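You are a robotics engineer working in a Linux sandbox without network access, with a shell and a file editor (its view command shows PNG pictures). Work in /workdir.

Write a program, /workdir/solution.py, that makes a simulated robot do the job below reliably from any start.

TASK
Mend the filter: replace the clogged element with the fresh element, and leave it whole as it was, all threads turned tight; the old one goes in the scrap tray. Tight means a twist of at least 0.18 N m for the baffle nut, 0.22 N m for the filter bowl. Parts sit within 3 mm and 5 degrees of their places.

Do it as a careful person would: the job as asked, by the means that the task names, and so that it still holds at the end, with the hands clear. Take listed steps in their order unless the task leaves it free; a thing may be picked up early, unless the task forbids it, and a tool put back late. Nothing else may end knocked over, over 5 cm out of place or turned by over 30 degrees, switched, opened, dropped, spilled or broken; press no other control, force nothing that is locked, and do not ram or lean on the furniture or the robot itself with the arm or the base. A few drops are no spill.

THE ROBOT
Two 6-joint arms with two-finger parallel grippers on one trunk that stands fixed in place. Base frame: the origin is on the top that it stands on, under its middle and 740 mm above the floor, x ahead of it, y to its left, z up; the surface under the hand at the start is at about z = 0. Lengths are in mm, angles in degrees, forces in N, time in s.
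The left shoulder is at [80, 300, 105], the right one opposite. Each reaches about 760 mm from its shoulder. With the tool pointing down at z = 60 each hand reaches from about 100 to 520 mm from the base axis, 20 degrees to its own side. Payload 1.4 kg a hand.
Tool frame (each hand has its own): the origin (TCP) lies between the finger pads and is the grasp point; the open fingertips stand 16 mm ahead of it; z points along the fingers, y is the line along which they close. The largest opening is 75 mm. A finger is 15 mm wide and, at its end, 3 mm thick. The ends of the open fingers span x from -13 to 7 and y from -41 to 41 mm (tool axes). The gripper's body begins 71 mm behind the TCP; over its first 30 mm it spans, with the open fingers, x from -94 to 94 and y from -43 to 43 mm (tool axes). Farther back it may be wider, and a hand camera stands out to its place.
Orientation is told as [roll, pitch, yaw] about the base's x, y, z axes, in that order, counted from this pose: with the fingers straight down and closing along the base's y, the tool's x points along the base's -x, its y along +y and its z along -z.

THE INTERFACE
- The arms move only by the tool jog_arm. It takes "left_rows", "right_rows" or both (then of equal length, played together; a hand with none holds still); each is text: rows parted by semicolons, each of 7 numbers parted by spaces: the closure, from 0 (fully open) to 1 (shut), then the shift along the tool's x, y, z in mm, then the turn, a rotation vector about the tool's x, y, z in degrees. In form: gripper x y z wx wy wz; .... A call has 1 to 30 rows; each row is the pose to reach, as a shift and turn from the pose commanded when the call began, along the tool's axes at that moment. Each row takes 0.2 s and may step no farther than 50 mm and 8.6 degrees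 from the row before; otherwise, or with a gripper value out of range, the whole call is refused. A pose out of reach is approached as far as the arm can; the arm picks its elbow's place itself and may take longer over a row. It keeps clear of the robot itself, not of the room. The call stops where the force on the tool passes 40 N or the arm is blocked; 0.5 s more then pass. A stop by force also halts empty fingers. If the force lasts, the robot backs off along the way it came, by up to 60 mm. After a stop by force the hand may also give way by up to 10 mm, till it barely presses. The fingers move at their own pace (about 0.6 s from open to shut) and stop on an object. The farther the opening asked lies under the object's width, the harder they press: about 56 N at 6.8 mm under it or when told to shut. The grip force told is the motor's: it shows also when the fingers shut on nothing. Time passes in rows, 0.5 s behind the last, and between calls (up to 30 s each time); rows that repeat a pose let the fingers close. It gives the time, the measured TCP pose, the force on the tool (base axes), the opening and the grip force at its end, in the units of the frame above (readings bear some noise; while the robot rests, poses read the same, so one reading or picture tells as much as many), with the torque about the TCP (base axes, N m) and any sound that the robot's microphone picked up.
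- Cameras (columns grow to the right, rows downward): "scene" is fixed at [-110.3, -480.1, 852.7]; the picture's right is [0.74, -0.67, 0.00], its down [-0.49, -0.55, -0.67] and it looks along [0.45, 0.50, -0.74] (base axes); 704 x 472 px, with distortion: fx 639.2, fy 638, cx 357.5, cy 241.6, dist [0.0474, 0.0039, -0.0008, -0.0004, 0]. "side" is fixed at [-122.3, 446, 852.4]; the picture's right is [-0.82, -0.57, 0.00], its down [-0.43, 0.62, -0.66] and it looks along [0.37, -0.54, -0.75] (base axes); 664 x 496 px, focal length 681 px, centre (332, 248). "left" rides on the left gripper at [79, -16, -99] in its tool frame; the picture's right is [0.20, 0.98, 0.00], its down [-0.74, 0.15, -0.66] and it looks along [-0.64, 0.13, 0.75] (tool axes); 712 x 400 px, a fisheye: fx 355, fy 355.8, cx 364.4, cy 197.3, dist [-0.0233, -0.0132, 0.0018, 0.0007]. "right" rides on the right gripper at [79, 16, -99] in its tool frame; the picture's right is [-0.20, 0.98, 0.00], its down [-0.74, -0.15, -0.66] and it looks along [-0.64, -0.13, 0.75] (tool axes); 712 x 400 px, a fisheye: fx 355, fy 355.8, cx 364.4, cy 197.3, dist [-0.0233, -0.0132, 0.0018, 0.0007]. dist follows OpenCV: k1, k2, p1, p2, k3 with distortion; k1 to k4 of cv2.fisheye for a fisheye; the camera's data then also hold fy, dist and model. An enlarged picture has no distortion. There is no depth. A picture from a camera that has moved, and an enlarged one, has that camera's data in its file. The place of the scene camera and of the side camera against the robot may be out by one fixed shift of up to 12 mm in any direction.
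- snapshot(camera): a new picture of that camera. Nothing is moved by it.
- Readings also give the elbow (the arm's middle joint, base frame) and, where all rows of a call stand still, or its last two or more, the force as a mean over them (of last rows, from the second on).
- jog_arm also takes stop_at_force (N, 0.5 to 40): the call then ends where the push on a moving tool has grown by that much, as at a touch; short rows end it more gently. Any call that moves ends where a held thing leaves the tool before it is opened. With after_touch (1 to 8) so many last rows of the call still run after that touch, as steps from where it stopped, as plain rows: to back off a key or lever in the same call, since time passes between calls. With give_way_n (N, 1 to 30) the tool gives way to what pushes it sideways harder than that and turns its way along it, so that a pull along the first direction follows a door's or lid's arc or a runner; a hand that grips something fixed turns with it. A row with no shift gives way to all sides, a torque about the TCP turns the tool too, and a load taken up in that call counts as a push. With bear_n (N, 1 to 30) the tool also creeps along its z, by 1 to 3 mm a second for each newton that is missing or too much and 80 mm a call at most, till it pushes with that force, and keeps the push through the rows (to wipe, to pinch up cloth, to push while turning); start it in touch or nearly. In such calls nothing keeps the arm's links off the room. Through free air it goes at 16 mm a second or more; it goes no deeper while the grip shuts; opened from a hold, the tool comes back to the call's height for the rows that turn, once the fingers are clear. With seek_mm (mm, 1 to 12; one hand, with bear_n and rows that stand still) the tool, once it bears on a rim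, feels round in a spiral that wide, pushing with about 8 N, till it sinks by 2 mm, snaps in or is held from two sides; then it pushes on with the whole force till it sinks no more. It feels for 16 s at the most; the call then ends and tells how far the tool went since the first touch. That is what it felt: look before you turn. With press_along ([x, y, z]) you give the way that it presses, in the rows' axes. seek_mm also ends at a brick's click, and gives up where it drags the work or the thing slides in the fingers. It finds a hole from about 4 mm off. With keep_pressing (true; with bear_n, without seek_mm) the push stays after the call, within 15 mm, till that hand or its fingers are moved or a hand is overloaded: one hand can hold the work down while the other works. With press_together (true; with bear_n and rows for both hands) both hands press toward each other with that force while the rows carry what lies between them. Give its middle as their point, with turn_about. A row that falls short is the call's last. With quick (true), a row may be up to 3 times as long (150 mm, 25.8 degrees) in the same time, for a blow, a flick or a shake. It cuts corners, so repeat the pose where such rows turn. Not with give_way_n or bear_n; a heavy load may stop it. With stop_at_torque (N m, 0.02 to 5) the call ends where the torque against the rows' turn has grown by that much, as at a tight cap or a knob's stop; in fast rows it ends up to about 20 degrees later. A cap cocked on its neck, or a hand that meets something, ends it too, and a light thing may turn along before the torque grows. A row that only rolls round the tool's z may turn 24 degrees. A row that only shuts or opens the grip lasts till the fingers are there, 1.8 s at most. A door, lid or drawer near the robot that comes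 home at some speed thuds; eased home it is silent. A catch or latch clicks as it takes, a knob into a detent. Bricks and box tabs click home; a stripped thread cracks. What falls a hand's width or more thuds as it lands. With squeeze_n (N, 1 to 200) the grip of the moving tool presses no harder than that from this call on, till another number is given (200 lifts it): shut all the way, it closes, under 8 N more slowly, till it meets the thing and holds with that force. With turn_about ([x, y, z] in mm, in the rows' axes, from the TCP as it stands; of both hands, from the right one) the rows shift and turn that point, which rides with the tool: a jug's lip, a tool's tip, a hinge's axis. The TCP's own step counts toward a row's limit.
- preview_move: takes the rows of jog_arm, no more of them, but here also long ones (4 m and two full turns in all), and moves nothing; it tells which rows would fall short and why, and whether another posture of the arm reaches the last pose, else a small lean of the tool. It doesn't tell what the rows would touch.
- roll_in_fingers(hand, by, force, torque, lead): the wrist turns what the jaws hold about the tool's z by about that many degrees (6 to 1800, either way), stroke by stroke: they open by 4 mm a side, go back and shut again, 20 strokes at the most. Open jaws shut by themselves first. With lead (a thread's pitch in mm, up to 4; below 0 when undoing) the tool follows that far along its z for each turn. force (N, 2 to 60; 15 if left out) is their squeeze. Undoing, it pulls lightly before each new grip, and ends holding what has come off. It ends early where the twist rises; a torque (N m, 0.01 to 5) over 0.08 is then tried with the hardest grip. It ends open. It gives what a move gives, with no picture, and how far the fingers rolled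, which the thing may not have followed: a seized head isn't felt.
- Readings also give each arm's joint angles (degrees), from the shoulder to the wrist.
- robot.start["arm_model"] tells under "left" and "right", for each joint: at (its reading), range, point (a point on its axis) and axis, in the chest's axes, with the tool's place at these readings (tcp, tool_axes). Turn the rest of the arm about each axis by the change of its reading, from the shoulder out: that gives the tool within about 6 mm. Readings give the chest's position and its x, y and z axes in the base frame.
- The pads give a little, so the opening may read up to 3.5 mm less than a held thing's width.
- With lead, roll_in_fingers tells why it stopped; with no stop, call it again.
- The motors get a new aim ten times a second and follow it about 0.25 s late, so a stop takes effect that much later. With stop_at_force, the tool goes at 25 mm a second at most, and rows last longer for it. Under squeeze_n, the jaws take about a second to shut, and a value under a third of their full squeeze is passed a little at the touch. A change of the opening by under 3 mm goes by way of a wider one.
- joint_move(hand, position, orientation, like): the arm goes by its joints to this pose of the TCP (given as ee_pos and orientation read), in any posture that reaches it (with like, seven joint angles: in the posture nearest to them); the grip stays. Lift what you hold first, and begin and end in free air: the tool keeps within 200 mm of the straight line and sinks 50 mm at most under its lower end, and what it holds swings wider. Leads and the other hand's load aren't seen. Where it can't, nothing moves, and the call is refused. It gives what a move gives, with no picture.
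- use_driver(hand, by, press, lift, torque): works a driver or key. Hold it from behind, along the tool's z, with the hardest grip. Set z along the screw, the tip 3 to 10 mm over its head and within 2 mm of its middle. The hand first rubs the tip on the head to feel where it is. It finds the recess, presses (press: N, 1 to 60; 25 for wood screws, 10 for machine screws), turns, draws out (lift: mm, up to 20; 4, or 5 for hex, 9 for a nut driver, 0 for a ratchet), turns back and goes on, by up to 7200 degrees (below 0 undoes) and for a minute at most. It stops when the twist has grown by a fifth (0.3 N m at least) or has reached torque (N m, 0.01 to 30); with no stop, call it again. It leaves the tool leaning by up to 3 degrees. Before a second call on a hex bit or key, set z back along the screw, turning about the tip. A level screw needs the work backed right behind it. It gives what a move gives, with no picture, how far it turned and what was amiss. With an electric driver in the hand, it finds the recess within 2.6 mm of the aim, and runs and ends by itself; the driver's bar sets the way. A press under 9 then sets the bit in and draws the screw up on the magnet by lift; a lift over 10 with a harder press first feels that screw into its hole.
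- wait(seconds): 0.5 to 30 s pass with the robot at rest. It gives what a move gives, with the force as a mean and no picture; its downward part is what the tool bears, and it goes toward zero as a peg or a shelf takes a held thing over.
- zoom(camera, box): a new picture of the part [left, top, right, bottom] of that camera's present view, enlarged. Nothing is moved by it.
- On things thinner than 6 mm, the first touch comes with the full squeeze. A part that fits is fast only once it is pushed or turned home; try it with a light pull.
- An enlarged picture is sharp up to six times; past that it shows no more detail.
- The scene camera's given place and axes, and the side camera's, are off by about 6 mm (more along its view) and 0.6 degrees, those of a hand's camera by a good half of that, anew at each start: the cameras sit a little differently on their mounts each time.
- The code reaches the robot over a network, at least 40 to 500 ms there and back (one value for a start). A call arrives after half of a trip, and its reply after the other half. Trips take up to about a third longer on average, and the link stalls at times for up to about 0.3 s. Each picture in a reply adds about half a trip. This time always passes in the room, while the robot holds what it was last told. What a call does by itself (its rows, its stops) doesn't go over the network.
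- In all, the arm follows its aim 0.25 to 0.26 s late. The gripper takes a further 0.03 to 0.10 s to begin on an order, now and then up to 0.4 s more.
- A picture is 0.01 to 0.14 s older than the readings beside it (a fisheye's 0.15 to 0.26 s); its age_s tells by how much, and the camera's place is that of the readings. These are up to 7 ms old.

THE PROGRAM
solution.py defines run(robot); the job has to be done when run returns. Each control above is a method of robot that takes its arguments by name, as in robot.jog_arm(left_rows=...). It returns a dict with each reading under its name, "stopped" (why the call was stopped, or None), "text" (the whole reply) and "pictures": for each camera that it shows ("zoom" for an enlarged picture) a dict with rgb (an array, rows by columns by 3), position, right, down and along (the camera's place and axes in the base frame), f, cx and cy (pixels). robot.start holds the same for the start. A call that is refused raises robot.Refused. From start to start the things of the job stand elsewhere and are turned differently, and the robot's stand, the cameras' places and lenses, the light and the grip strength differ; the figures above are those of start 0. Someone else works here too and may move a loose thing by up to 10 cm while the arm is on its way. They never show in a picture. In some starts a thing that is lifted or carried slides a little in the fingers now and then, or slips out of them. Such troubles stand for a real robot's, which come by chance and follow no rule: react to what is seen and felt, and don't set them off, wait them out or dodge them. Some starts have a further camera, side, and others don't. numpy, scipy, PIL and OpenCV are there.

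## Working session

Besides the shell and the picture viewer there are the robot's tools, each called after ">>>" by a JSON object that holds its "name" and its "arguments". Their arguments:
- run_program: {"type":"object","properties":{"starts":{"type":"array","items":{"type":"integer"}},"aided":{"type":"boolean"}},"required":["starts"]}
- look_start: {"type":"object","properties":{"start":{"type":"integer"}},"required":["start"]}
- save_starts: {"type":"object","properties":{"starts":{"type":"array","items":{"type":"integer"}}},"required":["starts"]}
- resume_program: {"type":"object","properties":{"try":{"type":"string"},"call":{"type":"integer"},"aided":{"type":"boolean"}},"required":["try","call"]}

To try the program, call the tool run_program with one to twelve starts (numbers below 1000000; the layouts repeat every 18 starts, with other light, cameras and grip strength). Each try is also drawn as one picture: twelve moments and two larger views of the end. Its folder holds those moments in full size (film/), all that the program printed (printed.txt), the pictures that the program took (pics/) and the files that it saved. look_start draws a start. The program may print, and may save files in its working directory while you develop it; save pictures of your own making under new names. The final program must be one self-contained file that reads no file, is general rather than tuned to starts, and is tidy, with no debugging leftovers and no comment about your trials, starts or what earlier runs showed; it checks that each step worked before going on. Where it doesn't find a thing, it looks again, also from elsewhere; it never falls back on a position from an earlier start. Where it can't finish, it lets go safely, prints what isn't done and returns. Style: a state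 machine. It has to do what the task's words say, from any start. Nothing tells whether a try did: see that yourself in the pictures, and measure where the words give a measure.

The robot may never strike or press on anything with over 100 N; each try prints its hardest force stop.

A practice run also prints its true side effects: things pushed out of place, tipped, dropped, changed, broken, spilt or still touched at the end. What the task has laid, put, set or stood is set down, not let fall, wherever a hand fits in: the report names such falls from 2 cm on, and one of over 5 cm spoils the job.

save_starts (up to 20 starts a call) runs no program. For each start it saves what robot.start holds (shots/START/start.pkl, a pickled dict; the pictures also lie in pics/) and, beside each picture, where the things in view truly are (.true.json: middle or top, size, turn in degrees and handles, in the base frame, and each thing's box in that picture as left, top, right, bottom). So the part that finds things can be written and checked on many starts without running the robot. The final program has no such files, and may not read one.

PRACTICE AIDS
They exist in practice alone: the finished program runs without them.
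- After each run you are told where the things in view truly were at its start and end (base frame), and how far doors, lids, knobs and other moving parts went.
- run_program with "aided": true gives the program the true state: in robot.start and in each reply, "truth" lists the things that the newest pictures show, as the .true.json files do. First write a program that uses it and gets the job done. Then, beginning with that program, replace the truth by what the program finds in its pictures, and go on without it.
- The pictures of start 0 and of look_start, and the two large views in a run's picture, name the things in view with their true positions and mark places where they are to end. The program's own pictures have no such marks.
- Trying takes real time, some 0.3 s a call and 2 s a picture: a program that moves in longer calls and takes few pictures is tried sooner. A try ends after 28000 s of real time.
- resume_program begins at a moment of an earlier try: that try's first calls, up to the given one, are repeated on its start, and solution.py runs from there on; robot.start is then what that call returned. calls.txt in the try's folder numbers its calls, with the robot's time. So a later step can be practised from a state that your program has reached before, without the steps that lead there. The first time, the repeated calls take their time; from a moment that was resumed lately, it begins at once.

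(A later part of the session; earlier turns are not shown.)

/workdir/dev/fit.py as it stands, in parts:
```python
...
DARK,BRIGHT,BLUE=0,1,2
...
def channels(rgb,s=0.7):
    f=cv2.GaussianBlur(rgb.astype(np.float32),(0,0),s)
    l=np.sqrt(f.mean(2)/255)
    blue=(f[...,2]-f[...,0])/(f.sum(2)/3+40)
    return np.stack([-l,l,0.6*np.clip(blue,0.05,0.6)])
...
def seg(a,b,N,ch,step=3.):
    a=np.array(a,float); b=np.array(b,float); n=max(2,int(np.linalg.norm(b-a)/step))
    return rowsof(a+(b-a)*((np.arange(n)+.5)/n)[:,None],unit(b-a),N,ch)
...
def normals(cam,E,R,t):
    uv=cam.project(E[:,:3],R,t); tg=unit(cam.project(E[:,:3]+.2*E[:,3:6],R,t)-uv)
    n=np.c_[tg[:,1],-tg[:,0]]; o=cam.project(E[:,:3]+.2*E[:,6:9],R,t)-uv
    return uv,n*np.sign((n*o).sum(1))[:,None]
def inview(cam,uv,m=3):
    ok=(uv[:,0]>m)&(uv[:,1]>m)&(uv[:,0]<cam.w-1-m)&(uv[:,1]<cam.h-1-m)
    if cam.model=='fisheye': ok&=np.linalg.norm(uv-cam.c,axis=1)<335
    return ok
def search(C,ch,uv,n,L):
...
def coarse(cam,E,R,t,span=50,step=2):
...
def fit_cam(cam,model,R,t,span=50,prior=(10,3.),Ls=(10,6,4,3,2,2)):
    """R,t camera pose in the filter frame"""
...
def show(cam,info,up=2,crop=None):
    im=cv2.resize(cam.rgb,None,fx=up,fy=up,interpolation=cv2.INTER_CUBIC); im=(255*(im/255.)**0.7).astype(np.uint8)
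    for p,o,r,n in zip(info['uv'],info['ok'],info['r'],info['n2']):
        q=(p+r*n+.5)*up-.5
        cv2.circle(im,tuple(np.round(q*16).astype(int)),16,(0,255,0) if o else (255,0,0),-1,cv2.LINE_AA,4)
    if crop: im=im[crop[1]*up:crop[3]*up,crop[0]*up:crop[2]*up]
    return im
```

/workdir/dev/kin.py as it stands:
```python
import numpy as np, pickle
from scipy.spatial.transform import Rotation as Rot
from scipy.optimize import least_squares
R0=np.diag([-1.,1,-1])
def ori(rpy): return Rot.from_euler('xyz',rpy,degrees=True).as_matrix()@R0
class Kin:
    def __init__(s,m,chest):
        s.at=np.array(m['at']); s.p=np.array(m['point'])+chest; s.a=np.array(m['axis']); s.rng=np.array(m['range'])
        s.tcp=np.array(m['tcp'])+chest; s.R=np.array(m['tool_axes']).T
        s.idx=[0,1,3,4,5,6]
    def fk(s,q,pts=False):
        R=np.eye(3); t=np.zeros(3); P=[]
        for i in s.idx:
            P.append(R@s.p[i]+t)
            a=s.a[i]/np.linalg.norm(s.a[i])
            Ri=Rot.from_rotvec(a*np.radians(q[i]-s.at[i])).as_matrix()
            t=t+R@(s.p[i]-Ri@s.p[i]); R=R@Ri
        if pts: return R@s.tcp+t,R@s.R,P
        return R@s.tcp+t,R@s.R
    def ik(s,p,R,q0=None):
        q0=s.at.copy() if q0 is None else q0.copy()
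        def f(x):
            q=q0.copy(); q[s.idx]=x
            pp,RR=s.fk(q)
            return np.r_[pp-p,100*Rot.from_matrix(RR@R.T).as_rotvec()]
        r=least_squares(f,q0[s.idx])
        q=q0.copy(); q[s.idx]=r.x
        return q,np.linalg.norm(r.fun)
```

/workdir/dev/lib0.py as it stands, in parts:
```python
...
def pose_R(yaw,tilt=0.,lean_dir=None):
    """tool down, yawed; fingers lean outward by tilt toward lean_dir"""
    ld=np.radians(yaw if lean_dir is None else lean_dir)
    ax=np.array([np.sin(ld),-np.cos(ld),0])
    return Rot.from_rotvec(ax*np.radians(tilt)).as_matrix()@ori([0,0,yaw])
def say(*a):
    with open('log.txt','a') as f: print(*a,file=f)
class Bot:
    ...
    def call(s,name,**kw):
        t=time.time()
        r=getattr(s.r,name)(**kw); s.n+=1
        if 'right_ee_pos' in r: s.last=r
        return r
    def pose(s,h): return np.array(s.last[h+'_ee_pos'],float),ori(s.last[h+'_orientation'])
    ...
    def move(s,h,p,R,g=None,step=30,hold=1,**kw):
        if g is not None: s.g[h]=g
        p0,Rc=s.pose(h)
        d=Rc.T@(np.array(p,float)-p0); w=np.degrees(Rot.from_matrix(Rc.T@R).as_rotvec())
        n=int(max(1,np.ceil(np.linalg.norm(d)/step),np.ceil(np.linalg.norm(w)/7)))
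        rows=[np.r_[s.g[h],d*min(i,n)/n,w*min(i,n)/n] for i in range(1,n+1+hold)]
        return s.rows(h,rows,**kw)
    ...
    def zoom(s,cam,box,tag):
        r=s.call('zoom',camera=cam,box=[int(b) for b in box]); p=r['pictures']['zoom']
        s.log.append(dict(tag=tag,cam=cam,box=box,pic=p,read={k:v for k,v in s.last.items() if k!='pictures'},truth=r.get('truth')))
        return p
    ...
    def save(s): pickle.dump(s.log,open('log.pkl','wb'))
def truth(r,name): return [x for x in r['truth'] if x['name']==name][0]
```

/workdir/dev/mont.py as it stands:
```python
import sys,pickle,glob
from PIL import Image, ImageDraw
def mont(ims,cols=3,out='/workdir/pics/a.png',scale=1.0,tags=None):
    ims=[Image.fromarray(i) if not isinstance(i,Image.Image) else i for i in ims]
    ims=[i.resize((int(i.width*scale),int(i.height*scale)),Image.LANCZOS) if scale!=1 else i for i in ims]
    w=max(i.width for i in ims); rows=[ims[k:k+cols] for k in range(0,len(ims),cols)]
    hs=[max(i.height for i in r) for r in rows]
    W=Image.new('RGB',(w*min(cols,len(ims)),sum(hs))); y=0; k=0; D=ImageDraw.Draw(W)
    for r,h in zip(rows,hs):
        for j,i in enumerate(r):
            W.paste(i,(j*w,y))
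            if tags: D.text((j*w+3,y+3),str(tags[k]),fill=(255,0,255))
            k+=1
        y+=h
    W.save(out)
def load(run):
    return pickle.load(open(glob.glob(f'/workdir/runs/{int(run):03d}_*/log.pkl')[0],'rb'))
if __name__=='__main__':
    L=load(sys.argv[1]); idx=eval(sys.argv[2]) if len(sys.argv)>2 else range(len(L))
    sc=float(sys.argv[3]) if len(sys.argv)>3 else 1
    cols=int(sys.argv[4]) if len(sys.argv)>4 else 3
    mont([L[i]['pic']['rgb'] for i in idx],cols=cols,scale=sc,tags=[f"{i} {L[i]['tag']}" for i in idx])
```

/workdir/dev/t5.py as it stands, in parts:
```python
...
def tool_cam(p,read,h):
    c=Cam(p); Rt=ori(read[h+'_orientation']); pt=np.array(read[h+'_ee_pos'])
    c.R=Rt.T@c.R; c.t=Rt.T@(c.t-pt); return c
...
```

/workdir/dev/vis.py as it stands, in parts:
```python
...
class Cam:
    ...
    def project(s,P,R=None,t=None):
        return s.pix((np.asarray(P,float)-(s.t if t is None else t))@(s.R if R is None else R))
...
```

```bash
cd /workdir/dev; cat > t6.py <<'EOF'
from t5 import *
from kin import Kin
for s in (1,3):
    L=pickle.load(open(f'/workdir/runs/005_start{s}/log.pkl','rb'))
    d=pickle.load(open(f'/workdir/shots/{s}/start.pkl','rb')); k=Kin(d['arm_model']['right'],np.array([0,0,105.]))
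    for l in L[:12]:
        c=tool_cam(l['pic'],l['read'],'right'); p,R=k.fk(np.array(l['read']['right_joint angles']))
        c0=Cam(l['pic'])
        print(l['tag'].ljust(14),c.t.round(1),'ee-fk',(l['read']['right_ee_pos']-p).round(1),np.degrees(Rot.from_matrix(ori(l['read']['right_orientation'])@R.T).as_rotvec()).round(1),'cam in fk',(R.T@(c0.t-p)).round(1))
EOF
python3 t6.py
```

```text
-50 180 5 0    [ 80.3  16.  -99.6] ee-fk [-0.1  0.1 -0.3] [-0.  -0.   0.1] cam in fk [ 80.3  15.9 -99.3]
-50 180 5 -40  [ 79.6  15.3 -99.4] ee-fk [-0.3  0.1  0.2] [ 0.1 -0.   0.1] cam in fk [ 79.9  15.2 -99.7]
-50 180 5 -80  [ 78.8  14.9 -99.7] ee-fk [0.3 0.2 0.4] [ 0.  -0.1 -0. ] cam in fk [  78.7   15.1 -100.1]
-50 180 5 -40  [ 79.7  15.5 -99.5] ee-fk [-0.1 -0.1  0.3] [-0.  -0.1  0.1] cam in fk [ 79.9  15.3 -99.8]
-50 180 5 0    [ 80.7  16.2 -99.2] ee-fk [-0.   0.1  0.2] [-0.   0.   0.1] cam in fk [ 80.7  16.1 -99.4]
-50 180 5 40   [ 80.2  16.8 -99.6] ee-fk [-0.  -0.   0.4] [ 0.  -0.1  0.1] cam in fk [ 80.3  16.9 -99.9]
-50 180 5 80   [ 79.5  18.  -99.7] ee-fk [0.2 0.1 0. ] [ 0.  0. -0.] cam in fk [ 79.6  17.8 -99.7]
-50 180 5 0    [ 80.5  15.8 -99.4] ee-fk [-0.3 -0.3 -0.1] [-0.1  0.1 -0. ] cam in fk [ 80.8  15.7 -99.5]
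-80 160 0 0    [ 80.5  15.9 -99.3] ee-fk [ 0.1 -0.1  0.1] [-0.  0. -0.] cam in fk [ 80.4  15.8 -99.4]
-80 120 0 0    [ 80.3  16.2 -99.3] ee-fk [-0.1  0.   0.1] [-0.  0. -0.] cam in fk [ 80.3  16.2 -99.5]
-100 100 0 0   [ 80.1  16.3 -99.4] ee-fk [-0.3 -0.1  0.1] [-0.  0. -0.] cam in fk [ 80.4  16.4 -99.4]
-100 100 10 0  [ 80.4  16.1 -99.7] ee-fk [-0.2 -0.  -0. ] [0. 0. 0.] cam in fk [ 80.5  16.1 -99.7]
-50 180 5 0    [ 77.2  14.9 -99.6] ee-fk [ 0.2 -0.2  0.2] [ 0.  -0.1 -0. ] cam in fk [ 77.4  14.8 -99.6]
-50 180 5 -40  [ 76.4  15.8 -99.5] ee-fk [-0.1  0.  -0.3] [-0.   0.1 -0. ] cam in fk [ 76.3  15.9 -99.4]
-50 180 5 -80  [ 77.   17.6 -99.3] ee-fk [0.3 0.1 0.1] [-0.  -0.  -0.1] cam in fk [ 76.9  17.9 -99.4]
-50 180 5 -40  [ 77.2  16.7 -99. ] ee-fk [ 0.2 -0.3 -0.2] [0. 0. 0.] cam in fk [ 77.   16.4 -98.9]
-50 180 5 0    [ 77.4  14.7 -99.2] ee-fk [0.3 0.  0.3] [ 0.1 -0.1 -0. ] cam in fk [ 77.3  14.5 -99.3]
-50 180 5 40   [ 78.8  13.9 -99.2] ee-fk [-0.3  0.1  0.3] [ 0.1 -0.1  0. ] cam in fk [ 78.9  14.2 -99.3]
-50 180 5 80   [ 80.8  14.5 -99.3] ee-fk [ 0.   0.1 -0.2] [-0.1 -0.  -0. ] cam in fk [ 80.7  14.4 -99.2]
-50 180 5 0    [ 78.   14.4 -99.3] ee-fk [-0.1  0.1  0.1] [-0. -0. -0.] cam in fk [ 77.9  14.7 -99.4]
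-80 160 0 0    [ 77.4  14.8 -99.5] ee-fk [-0.2 -0.2 -0.1] [-0.1  0.1  0.1] cam in fk [ 77.6  14.7 -99.5]
-80 120 0 0    [ 77.8  14.3 -99.6] ee-fk [-0.1  0.  -0. ] [ 0. -0. -0.] cam in fk [ 77.9  14.4 -99.5]
-100 100 0 0   [ 77.1  15.  -99.5] ee-fk [-0.2 -0.1  0. ] [ 0. -0. -0.] cam in fk [ 77.4  15.1 -99.6]
-100 100 10 0  [ 77.5  14.6 -99.2] ee-fk [ 0.1 -0.   0. ] [ 0.   0.  -0.1] cam in fk [ 77.4  14.6 -99.2]
```

```bash
cd /workdir/dev
cat > fing.py <<'EOF'
from fit import *
from kin import ori
from mont import mont
def mount(h):
    s=1 if h=='right' else -1
    U,_,V=np.linalg.svd(np.array([[-.2024*s,.9793,0],[-.7383,-.1526*s,-.6570],[-.6434,-.1330*s,.7539]]).T)
    return U@V,np.array([79,16*s,-99.5])
G0=np.array([-6,1.,.6,2.6,6.8,8.3,15,16,16])
def finger_edges(w,g):
    E=[]
    for s in (1,-1):
        y=lambda d: s*(w/2+d)
        E.append(seg([g[0]-3*g[1],y(g[2]*0.1),13],[g[0]-36*g[1],y(g[2]),-20],[-1,0,1],DARK,1.5))
        E.append(seg([7,y(g[3]),13],[7,y(g[4]),-10],[0,s,0],DARK,1.))
        E.append(seg([7,y(g[5]),-16],[7,y(g[6]),-36],[0,s,0],DARK,1.5))
        E.append(seg([6.5,y(.5),g[7]],[6.5,y(1.7),g[7]],[0,0,1],DARK,.3))
        E.append(seg([5,y(0),g[8]],[-3,y(0),g[8]],[0,0,1],DARK,1.))
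    return np.concatenate(E)
def fit_f(c,h,w,g,prior=(3,.35)):
    R,t=mount(h); E=finger_edges(w,g); k=c.f[0]/355
    D,sc=coarse(c,E,R,t,int(30*k),int(max(1,k))); t=t-R@np.r_[D/c.f*135,0]
    return fit_cam(c,lambda e:E,R,t,span=0,prior=prior,Ls=(6*k,4*k,3*k,2*k,3,2,2))
if __name__=='__main__':
    D=[]
    for s in range(18):
        d=pickle.load(open(f'/workdir/shots/{s}/start.pkl','rb'))
        for h in ('left','right'): D.append((Cam(d['pictures'][h]),h,75.))
    L=pickle.load(open('/workdir/runs/006_start3/log.pkl','rb'))
    D+=[(Cam(L[2]['pic']),'right',75.)]
    g=G0.copy()
    for it in range(4):
        Fs=[fit_f(c,h,w,g) for c,h,w in D]
        use=[i for i,f in enumerate(Fs) if f[2]['good']>0.6]
        # joint step over shape and poses
        Hs=np.diag(1/np.array([3,.1,1,1,1,1,1,.3,1])**2.); bs=Hs@(g-G0)
        for i in use:
            c,h,w=D[i]; R,t,info=Fs[i]; R0,t0=mount(h)
            E=finger_edges(w,G0); 
            def pr(x,g):
                Eg=E[:,:3]+sum((g[j]-G0[j])*dE[j] for j in range(len(g)))
                return c.project(Eg,Rot.from_rotvec(np.radians(x[3:])).as_matrix()@R,t+x[:3])
            dE=[(finger_edges(w,G0+1e-4*e)[:,:3]-E[:,:3])/1e-4 for e in np.eye(len(g))]
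            Ec=E.copy(); Ec[:,:3]+=sum((g[j]-G0[j])*dE[j] for j in range(len(g)))
            uv,n=normals(c,Ec,R,t); off,gg=search(channels(c.rgb),E[:,9].astype(int),uv,n,2.5*c.f[0]/355)
            f=lambda v:((pr(v[:6],g+v[6:])-uv)*n).sum(1)-off
            r=f(np.zeros(6+len(g))); J=np.stack([(f(e*1e-3)-r)/1e-3 for e in np.eye(6+len(g))],1)
            W=np.clip(gg/.03,0,1)*inview(c,uv)/(1+(r/1.0)**2)
            H=J.T@(J*W[:,None]); b=J.T@(W*r)
            Pm=np.diag([3.**-2]*3+[.35**-2]*3); x0=np.r_[t-t0,np.degrees(Rot.from_matrix(R@R0.T).as_rotvec())]
            H[:6,:6]+=Pm; b[:6]+=Pm@x0
            K=H[6:,:6]@np.linalg.inv(H[:6,:6]); Hs+=H[6:,6:]-K@H[:6,6:]; bs+=b[6:]-K@b[:6]
        g=g-np.linalg.solve(Hs,bs)
        X=np.array([np.r_[Fs[i][1]-mount(D[i][1])[1],np.degrees(Rot.from_matrix(Fs[i][0]@mount(D[i][1])[0].T).as_rotvec())] for i in use])
        print(len(use),g.round(2),'mean',X.mean(0).round(2),'sd',X.std(0).round(2),np.mean([Fs[i][2]['good'] for i in use]))
    print([round(f[2]['good'],2) for f in Fs]); print(X[-1].round(2),(Fs[7][1]-mount('right')[1]).round(2))
    mont([show(D[-1][0],Fs[-1][2],1,(0,200,712,600)),show(D[0][0],Fs[0][2],2,(190,120,546,320))],cols=2)
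EOF
python3 fing.py
```

```text
0 [-6.   1.   0.6  2.6  6.8  8.3 15.  16.  16. ] mean nan sd nan nan
0 [-6.   1.   0.6  2.6  6.8  8.3 15.  16.  16. ] mean nan sd nan nan
0 [-6.   1.   0.6  2.6  6.8  8.3 15.  16.  16. ] mean nan sd nan nan
0 [-6.   1.   0.6  2.6  6.8  8.3 15.  16.  16. ] mean nan sd nan nan
[np.float64(0.54), np.float64(0.38), np.float64(0.52), np.float64(0.49), np.float64(0.54), np.float64(0.48), np.float64(0.46), np.float64(0.54), np.float64(0.46), np.float64(0.29), np.float64(0.43), np.float64(0.51), np.float64(0.53), np.float64(0.48), np.float64(0.52), np.float64(0.38), np.float64(0.36), np.float64(0.52), np.float64(0.51), np.float64(0.49), np.float64(0.54), np.float64(0.54), np.float64(0.56), np.float64(0.48), np.float64(0.56), np.float64(0.46), np.float64(0.54), np.float64(0.45), np.float64(0.52), np.float64(0.46), np.float64(0.54), np.float64(0.37), np.float64(0.55), np.float64(0.53), np.float64(0.54), np.float64(0.49), np.float64(0.36)]/workdir/dev/fing.py:54: RuntimeWarning: Mean of empty slice.
  print(len(use),g.round(2),'mean',X.mean(0).round(2),'sd',X.std(0).round(2),np.mean([Fs[i][2]['good'] for i in use]))
numpy/_core/_methods.py:144: RuntimeWarning: invalid value encountered in scalar divide
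  ret = ret.dtype.type(ret / rcount)
numpy/_core/_methods.py:222: RuntimeWarning: Degrees of freedom <= 0 for slice
  ret = _var(a, axis=axis, dtype=dtype, out=out, ddof=ddof,
numpy/_core/_methods.py:180: RuntimeWarning: invalid value encountered in divide
  arrmean = um.true_divide(arrmean, div, out=arrmean,
numpy/_core/_methods.py:214: RuntimeWarning: invalid value encountered in scalar divide
  ret = ret.dtype.type(ret / rcount)
numpy/_core/fromnumeric.py:3860: RuntimeWarning: Mean of empty slice.
  return _methods._mean(a, axis=axis, dtype=dtype,
Traceback (most recent call last):
  File "/workdir/dev/fing.py", line 55, in <module>
    print([round(f[2]['good'],2) for f in Fs]); print(X[-1].round(2),(Fs[7][1]-mount('right')[1]).round(2))
                                                      ~^^^^
IndexError: index -1 is out of bounds for axis 0 with size 0
```

View /workdir/pics/a.png

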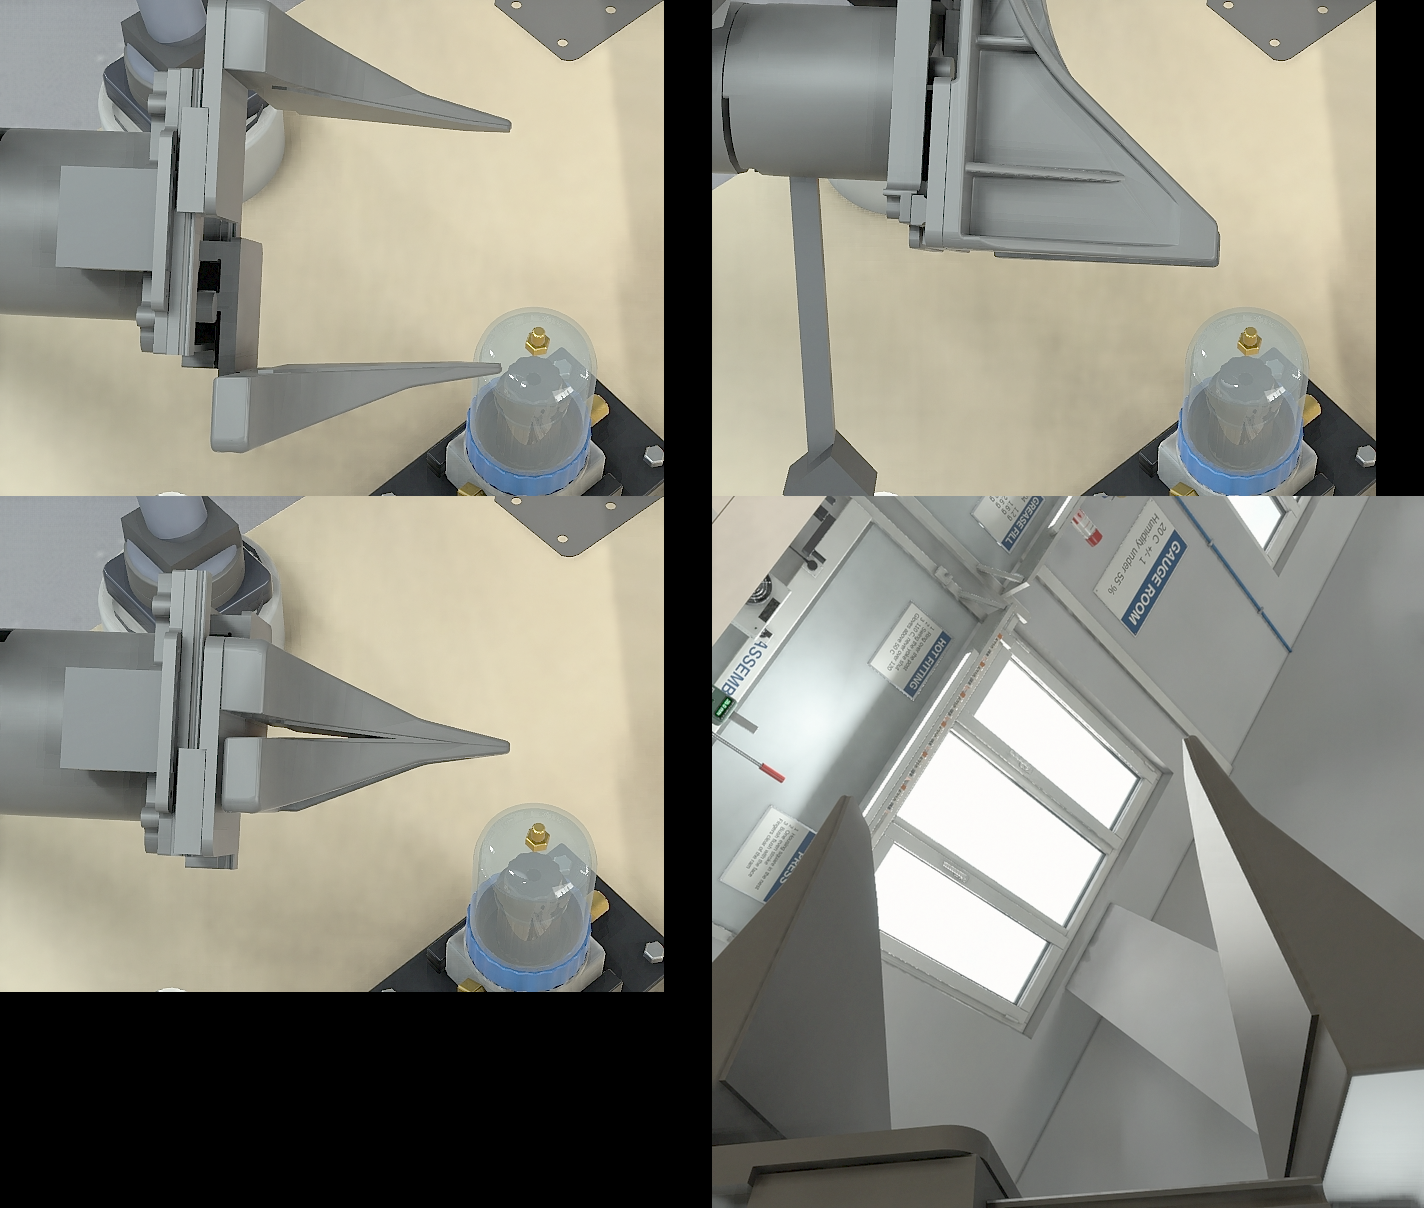

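```bash
cd /workdir/dev; sed -i "s/if f\[2\]\['good'\]>0.6\]/if f[2]['good']>0.35]/; s/n,2.5\*c.f\[0\]\/355)/n,(8 if it<4 else 2.5)*c.f[0]\/355)/; s/(1+(r\/1.0)\*\*2)$/(1+(r\/(4 if it<4 else 1))**2)/; s/for it in range(4):\$/for it in range(7):/; s/print(\[round(f\[2\]\['good'\],2) for f in Fs\])/print(np.round([f[2]['good'] for f in Fs],2))/" fing.py; python3 fing.py
```

```text
36 [-5.71  0.8   0.97  2.83  7.09  9.12 17.34 16.02 15.61] mean [-0.02  0.62  1.2  -0.04  0.03  0.01] sd [2.95 2.17 2.15 0.1  0.04 0.09] 0.4900062321937322
36 [-5.6   0.83  0.95  2.91  7.07  9.21 17.55 16.02 15.74] mean [ 0.54  0.56 -0.1  -0.1   0.09  0.04] sd [3.19 2.18 3.44 0.14 0.12 0.12] 0.9230567580567581
36 [-5.61  0.83  0.98  2.91  7.07  9.23 17.59 16.02 15.74] mean [ 0.61  0.54  0.27 -0.1   0.04  0.04] sd [3.19 2.15 3.42 0.15 0.13 0.11] 0.9295935545935544
36 [-5.63  0.83  0.98  2.9   7.06  9.23 17.59 16.02 15.74] mean [ 0.67  0.54  0.3  -0.1   0.01  0.03] sd [3.19 2.16 3.42 0.15 0.13 0.11] 0.931041366041366
36 [-5.11  0.85  1.2   3.08  7.18  9.36 17.72 16.07 15.45] mean [ 0.66  0.53  0.32 -0.1   0.01  0.03] sd [3.19 2.16 3.42 0.15 0.13 0.11] 0.9308609908609908
37 [-5.07  0.85  1.23  3.1   7.2   9.36 17.72 16.02 15.4 ] mean [ 0.87  0.48  0.15 -0.11  0.02  0.03] sd [3.16 2.17 3.61 0.14 0.13 0.11] 0.9220334620334621
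37 [-5.09  0.85  1.23  3.1   7.2   9.37 17.72 16.01 15.41] mean [ 0.9   0.49  0.08 -0.11  0.03  0.03] sd [3.17 2.18 3.61 0.14 0.13 0.11] 0.9220334620334621
[1.   0.7  0.99 0.91 1.   1.   1.   1.   1.   0.55 1.   0.92 1.   0.98
 1.   0.69 0.99 0.99 1.   0.84 1.   1.   1.   0.84 1.   0.74 1.   0.95
 0.99 0.8  1.   0.63 1.   0.99 1.   0.92 0.69]
[ 1.42  3.73  1.11  0.12 -0.09  0.01] [1.13 3.63 1.23]
```

View /workdir/pics/a.png

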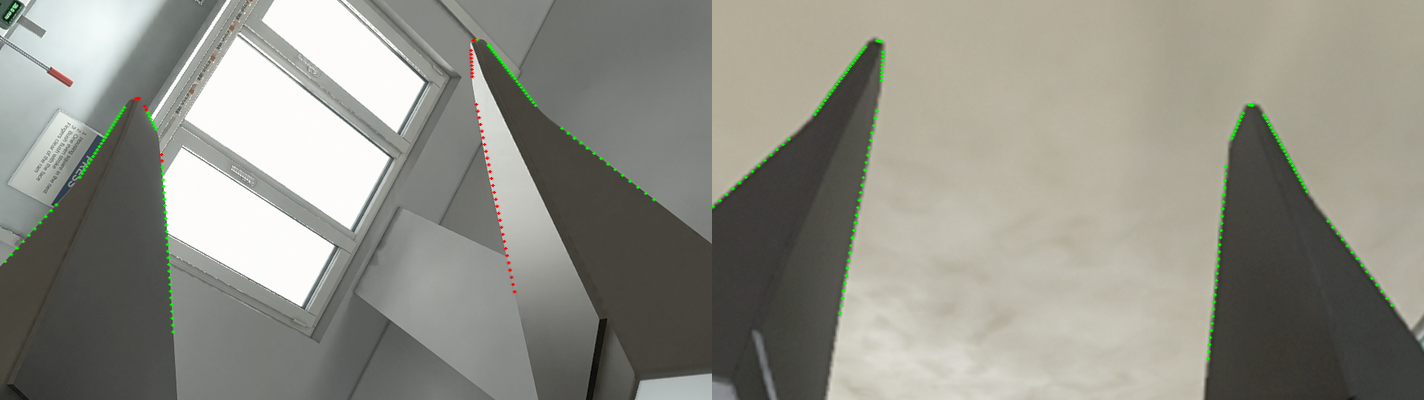

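```bash
cd /workdir/dev; sed -i 's/^G0=.*/G0=np.array([-5.09,0.85,1.23,3.1,7.2,9.37,17.72,16.01,15.41])/' fing.py; cat > t7.py <<'EOF'
from fing import *
from kin import Kin
O=pickle.load(open('fits5.pkl','rb'))
for s in O:
    d=pickle.load(open(f'/workdir/shots/{s}/start.pkl','rb')); k=Kin(d['arm_model']['right'],np.array([0,0,105.]))
    Rm,tm,info=fit_f(Cam(d['pictures']['right']),'right',75,G0); print('mount',(tm-mount('right')[1]).round(2),info['good'])
    data=[o for o in O[s] if o[6]>0.78]
    def res(x,raw=False):
        r=[];raws=[]
        for read,_,_,R,t,H,good in data:
            q=np.array(read['right_joint angles']); q[k.idx]+=x[:6]; p,Rt=k.fk(q)
            Rc=Rt@Rot.from_rotvec(np.radians(x[12:15])).as_matrix()@Rm; tc=p+Rt@(tm+x[9:12])+x[6:9]
            e=np.r_[tc-t,np.degrees(Rot.from_matrix(Rc@R.T).as_rotvec())]
            C=np.linalg.inv(H)*4+np.diag([.3]*3+[.1]*3)**2
            r+=list(np.linalg.solve(np.linalg.cholesky(C),e))
            raws.append(np.r_[(tc+Rc@[0,0,200])-(t+R@[0,0,200]),e[3:]])
        if raw: return np.array(raws)
        return np.r_[r,x[:6]/2,x[6:9]/3,x[9:12]/3,x[12:]/.4]
    r=least_squares(res,np.zeros(15)); print(s,'dq',r.x[:6].round(2),'base',r.x[6:9].round(1),'mount corr',r.x[9:12].round(2),r.x[12:].round(2))
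    print(' resid sd',res(r.x,True).std(0).round(2))
    if s==1: print(res(r.x,True).round(1))
EOF
python3 t7.py
```

```text
mount [ 1.98  2.08 -2.75] 0.9090909090909091
1 dq [ 0.22 -1.43  1.25 -3.05 -0.76  0.16] base [-8.8 -0.1  0.5] mount corr [ 0.65  0.28 -2.7 ] [-0.04 -0.2  -0.  ]
 resid sd [0.71 0.38 1.23 0.17 0.18 0.15]
[[-0.6  0.3  1.1  0.  -0.1  0. ]
 [ 0.1 -0.2 -0.  -0.  -0.1  0. ]
 [ 0.5 -0.4 -1.2 -0.1  0.3  0.3]
 [ 0.1  0.2 -0.6  0.2  0.1  0.2]
 [-0.8  0.6  0.5  0.2  0.1  0.1]
 [ 1.   0.1 -2.8  0.4  0.  -0.3]
 [ 0.8 -0.5 -2.8  0.4 -0.   0. ]
 [ 0.8 -0.2  0.7  0.   0.  -0.2]
 [-0.  -0.5  0.6 -0.1 -0.2 -0.1]
 [-0.3 -0.2  1.3 -0.2  0.1 -0.1]
 [ 0.4  0.7  0.1  0.   0.2  0.1]
 [ 0.3 -0.2 -0.1 -0.1  0.1  0.2]
 [ 0.2 -0.4 -0.2  0.2  0.3  0.3]
 [-1.8  0.5 -1.2 -0.1 -0.5  0.2]]
mount [1.14 3.64 1.23] 1.0
3 dq [ 1.21 -1.17  0.61 -1.4   0.86  0.37] base [-3.3  0.8 -2.7] mount corr [ 0.76 -0.12 -1.38] [-0.14 -0.28  0.02]
 resid sd [0.56 0.59 0.92 0.22 0.27 0.23]
mount [-1.23  3.26 -1.15] 0.8311688311688312
11 dq [-0.17  0.3   0.01  2.55  0.95 -1.02] base [ 6.8 -1.4  0.7] mount corr [ 1.28  0.37 -0.18] [-0.25 -0.19 -0.05]
 resid sd [1.28 0.83 1.37 0.25 0.49 0.27]
```

```bash
cd /workdir/dev
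cat > lib1.py <<'EOF'
class Exp(Bot):
    def setup(s,h,F):
        s.h=h; s.F=np.array([F[0],F[1],0.]); s.CR=np.eye(3); s.Ct=-s.F
        s.az=np.degrees(np.arctan2(F[1]+(300 if h=='right' else -300),F[0]-60)); s.u=np.array([np.cos(np.radians(s.az)),np.sin(np.radians(s.az)),0])
    def calib(s):
        p=s.zoom(s.h,[200,90,560,290],'fingers')
        s.Rm,s.tm,info=fit_f(Cam(p),s.h,s.last[s.h+'_gripper_width'],G0); say('mount',(s.tm-mount(s.h)[1]).round(2),info['good'])
    def true(s):
        p,R=s.pose(s.h); return s.CR@p+s.Ct,s.CR@R
    def go(s,p,R,**kw):
        return s.move(s.h,s.CR.T@(np.array(p,float)-s.Ct),s.CR.T@R,**kw)
    def settle(s,p,R,n=3,tol=0.7,**kw):
        for i in range(n):
            s.go(p,R,**kw); a,b=s.true()
            if np.linalg.norm(a-p)<tol: break
        s.tell('settled')
    def tell(s,tag):
        a,b=s.true(); r=s.last; h=s.h
        say(s.n,tag,'t',r['clock'],'p',a.round(1),'lean',np.degrees(b[:2,2]).round(1),'yaw %.0f'%np.degrees(np.arctan2(-b[1,0],-b[0,0])),'F',r[h+'_ft_force'],'M',r[h+'_moment'],'w',r[h+'_gripper_width'],r[h+'_gripper_force'],'q4 %.0f q6 %.0f'%(r[h+'_joint angles'][4],r[h+'_joint angles'][6]),r['stopped'] or '')
    def extra(s,r):
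        say('   >>',[l for l in r['text'].split('\n') if not l.startswith(('left_','right_','chest','clock','right joints','left joints'))])
    def tr(s,r,*names):
        say('   truth',[(t['name'][:9],(np.array(t['centre'])-s.F).tolist(),t['yaw'],t['tilt']) for t in r.get('truth',[]) if any(n in t['name'] for n in names)])
    def look(s,model,tag='look',span=40,box=[170,0,560,220],update=True):
        c=Cam(s.zoom(s.h,box,tag)); k=c.f[0]/355
        a,b=s.true(); R,t,info=fit_cam(c,model,b@s.Rm,a+b@s.tm,span=int(span*k),Ls=(14,9,6,4,3,3))
        Rt=R@s.Rm.T; pt=t-Rt@s.tm
        say('   look',info['n'],'%.2f %.2f'%(info['good'],info['rms']),'shift',(pt-a).round(1),np.degrees(Rot.from_matrix(Rt@b.T).as_rotvec()).round(1))
        s.log[-1].update(R=R,t=t,Rm=s.Rm,tm=s.tm,pre=(b@s.Rm,a+b@s.tm))
        if update and info['good']>0.55:
            p,Rr=s.pose(s.h); s.CR=Rt@Rr.T; s.Ct=pt-s.CR@p
    def roll(s,**kw):
        r=s.call('roll_in_fingers',hand=s.h,**kw); say('roll',kw); s.tell('rolled'); s.extra(r); s.g[s.h]=1-r[s.h+'_gripper_width']/75; return r
    def keep(s): say('STATE',repr(dict(F=s.F.tolist(),CR=Rot.from_matrix(s.CR).as_rotvec().round(5).tolist(),Ct=s.Ct.round(2).tolist(),Rm=Rot.from_matrix(s.Rm).as_rotvec().round(5).tolist(),tm=s.tm.round(2).tolist())),'calls',s.n)
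    def restore(s,h,d):
        s.setup(h,d['F']); s.CR=Rot.from_rotvec(d['CR']).as_matrix(); s.Ct=np.array(d['Ct']); s.Rm=Rot.from_rotvec(d['Rm']).as_matrix(); s.tm=np.array(d['tm'])
EOF
cat > mk.sh <<'EOF'
#!/bin/bash
cd /workdir/dev
(cat lib0.py; cat vis.py; sed '1d' fit.py; sed -n '4,/^if __name__/p' fing.py | sed '$d'; cat lib1.py; cat $1) > ../solution.py; python3 -c "import ast;ast.parse(open('/workdir/solution.py').read())"
EOF
chmod +x mk.sh
cat > e5.py <<'EOF'
def run(robot):
    b=Exp(robot); h='right'
    b.setup(h,truth(robot.start,'filter bowl')['centre']); az=b.az
    try:
        b.move(h,[260,-290,170],pose_R(0,0),hold=3); b.calib()
        b.go(-50*b.u+[0,0,180],pose_R(az-30,5,az),hold=2); b.look(whole)
        b.settle([0,0,172],pose_R(az,5,az)); b.look(whole)
        b.settle([0,0,105],pose_R(az)); b.look(whole)
        b.settle([0,0,105],pose_R(az)); b.keep()
        for i in range(4):
            r=b.roll(by=-180,force=30,torque=1.0,lead=-2); b.tr(r,'bowl')
            b.look(whole,update=False); b.tr(b.log[-1],'bowl')
    finally: b.save()
EOF
./mk.sh e5.py
```

```text
(no output)
```

>>> {"name": "run_program", "arguments": {"starts": [1], "aided": true}}

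```text
start 1: the program ran to its end; ended at 267 s after 21 calls; force stops 0; side effects: none; picture: runs/007_start1/film.png
truly, at the start (base frame, mm): fresh element middle [399.0, -196.0, 20.0], turned -103.0 degrees; baffle nut middle [280.0, -110.0, 99.0], turned -90.0 degrees; filter bowl middle [280.0, -110.0, 99.0], turned -90.0 degrees; clogged element middle [280.0, -110.0, 70.0], turned -90.0 degrees; scrap tray top [290.0, 110.0, 4.0], turned -90.0 degrees; scrap tray middle [290.0, 110.0, 13.0], turned -90.0 degrees; leaflet middle [621.0, -136.0, 133.0], turned -86.0 degrees
truly, at the end (base frame, mm): fresh element middle [399.0, -196.0, 20.0], turned -103.0 degrees; baffle nut middle [280.0, -110.0, 99.0], turned -90.0 degrees; filter bowl middle [280.0, -110.0, 99.0], turned 48.0 degrees; clogged element middle [280.0, -110.0, 70.0], turned -90.0 degrees; scrap tray top [290.0, 110.0, 4.0], turned -90.0 degrees; scrap tray middle [290.0, 110.0, 13.0], turned -90.0 degrees; leaflet middle [621.0, -136.0, 133.0], turned -86.0 degrees
```

```bash
cd /workdir; cat runs/007*/log.txt
```

```text
mount [ 2.36  2.44 -3.26] 0.8758169934640523
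   look 208 0.84 0.33 shift [-5.7  7.   2. ] [ 2.5 -2.5  0. ]
7 settled t 9.1 p [  0.6   0.4 172.2] lean [3.9 3.2] yaw 41 F [0.2, -0.8, -0.4] M [0.04, -0.05, -0.03] w 75.3 0.1 q4 85 q6 -2 
   look 182 0.79 0.26 shift [ 2.7 -0.3 -4.6] [ 0.1  1.4 -0. ]
11 settled t 12.8 p [ -0.2   0.2 103.7] lean [ 0.1 -0.3] yaw 41 F [-0.7, -1.3, -0.2] M [0.0, 0.02, 0.02] w 75.3 0.2 q4 75 q6 -1 
   look 183 0.75 0.31 shift [-1.1 -2.7 -1.6] [ 0.1  0.3 -0.1]
13 settled t 14.2 p [  0.5   0.2 104.8] lean [0.  0.1] yaw 41 F [0.0, -2.2, -0.9] M [-0.01, 0.02, 0.01] w 75.3 0.0 q4 75 q6 -1 
STATE {'F': [280.0, -110.0, 0.0], 'CR': [0.04598, -0.01335, -0.00223], 'Ct': [-280.82, 122.81, 0.88], 'Rm': [-0.51444, -0.63141, 1.69341], 'tm': [81.36, 18.44, -102.76]} calls 13
roll {'by': -180, 'force': 30, 'torque': 1.0, 'lead': -2}
14 rolled t 87.1 p [ 3.5 -1.7 99.7] lean [0.7 1.4] yaw 150 F [-0.7, 0.3, 0.9] M [-0.01, -0.01, -0.03] w 75.3 0.1 q4 71 q6 -103 
   >> ['fingers rolled: -126.0', 'strokes: 5']
   truth [('filter bo', [0.0, 0.0, 99.0], 34.0, 0)]
   look 175 0.82 0.31 shift [-3.8  1.   1.9] [ 0.3 -0.7 -0. ]
   truth [('filter bo', [0.0, 0.0, 99.0], 34.0, 0)]
roll {'by': -180, 'force': 30, 'torque': 1.0, 'lead': -2}
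16 rolled t 144.3 p [ 3.8 -1.7 93.9] lean [1.3 1.1] yaw 133 F [0.2, 3.2, 2.4] M [0.13, -0.09, -0.11] w 54.2 29.5 q4 69 q6 -85 the arm has no room for the strokes
   >> ['fingers rolled: -3.0', 'strokes: 3', 'stopped: the arm has no room for the strokes']
   truth [('filter bo', [0.0, 0.0, 99.0], 34.0, 0)]
   look 179 0.83 0.30 shift [-3.6  0.9  1.7] [ 0.4 -0.1 -0. ]
   truth [('filter bo', [0.0, 0.0, 99.0], 34.0, 0)]
roll {'by': -180, 'force': 30, 'torque': 1.0, 'lead': -2}
18 rolled t 205.0 p [ 5.6 -2.  91.1] lean [1.3 1.3] yaw 158 F [1.3, 0.9, 0.6] M [-0.02, 0.03, -0.05] w 74.9 0.2 q4 68 q6 -111 
   >> ['fingers rolled: -3.0', 'strokes: 3']
   truth [('filter bo', [0.0, 0.0, 99.0], 35.0, 0)]
   look 177 0.77 0.32 shift [-3.4  0.1  2.1] [ 0.4  0.2 -0. ]
   truth [('filter bo', [0.0, 0.0, 99.0], 35.0, 0)]
roll {'by': -180, 'force': 30, 'torque': 1.0, 'lead': -2}
20 rolled t 266.6 p [ 4.8 -2.7 89.2] lean [1.8 1.4] yaw 135 F [0.7, 0.6, 0.0] M [-0.01, -0.05, 0.01] w 74.9 0.1 q4 68 q6 -87 
   >> ['fingers rolled: -16.0', 'strokes: 3']
   truth [('filter bo', [0.0, 0.0, 99.0], 48.0, 0)]
   look 171 0.79 0.28 shift [-3.5  0.4  1.8] [ 0.3 -0.1  0. ]
   truth [('filter bo', [0.0, 0.0, 99.0], 48.0, 0)]
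```

```bash
cd /workdir/dev; cat > t8.py <<'EOF'
from fit import *
from mont import *
L=load(7); ims=[]
for i in (2,3):
    l=L[i]; c=Cam(l['pic']); R,t,info=fit_cam(c,whole,l['R'],l['t'],span=0,Ls=(6,4,3,3)); print(c.f,c.rgb.shape)
    ims.append(show(c,info,2,(150,0,620,330) if i==2 else (130,0,600,430)))
mont(ims,cols=2)
EOF
python3 t8.py
```

```text
[495.2 495.2] (712, 712, 3)
[495.2 495.2] (712, 712, 3)
```

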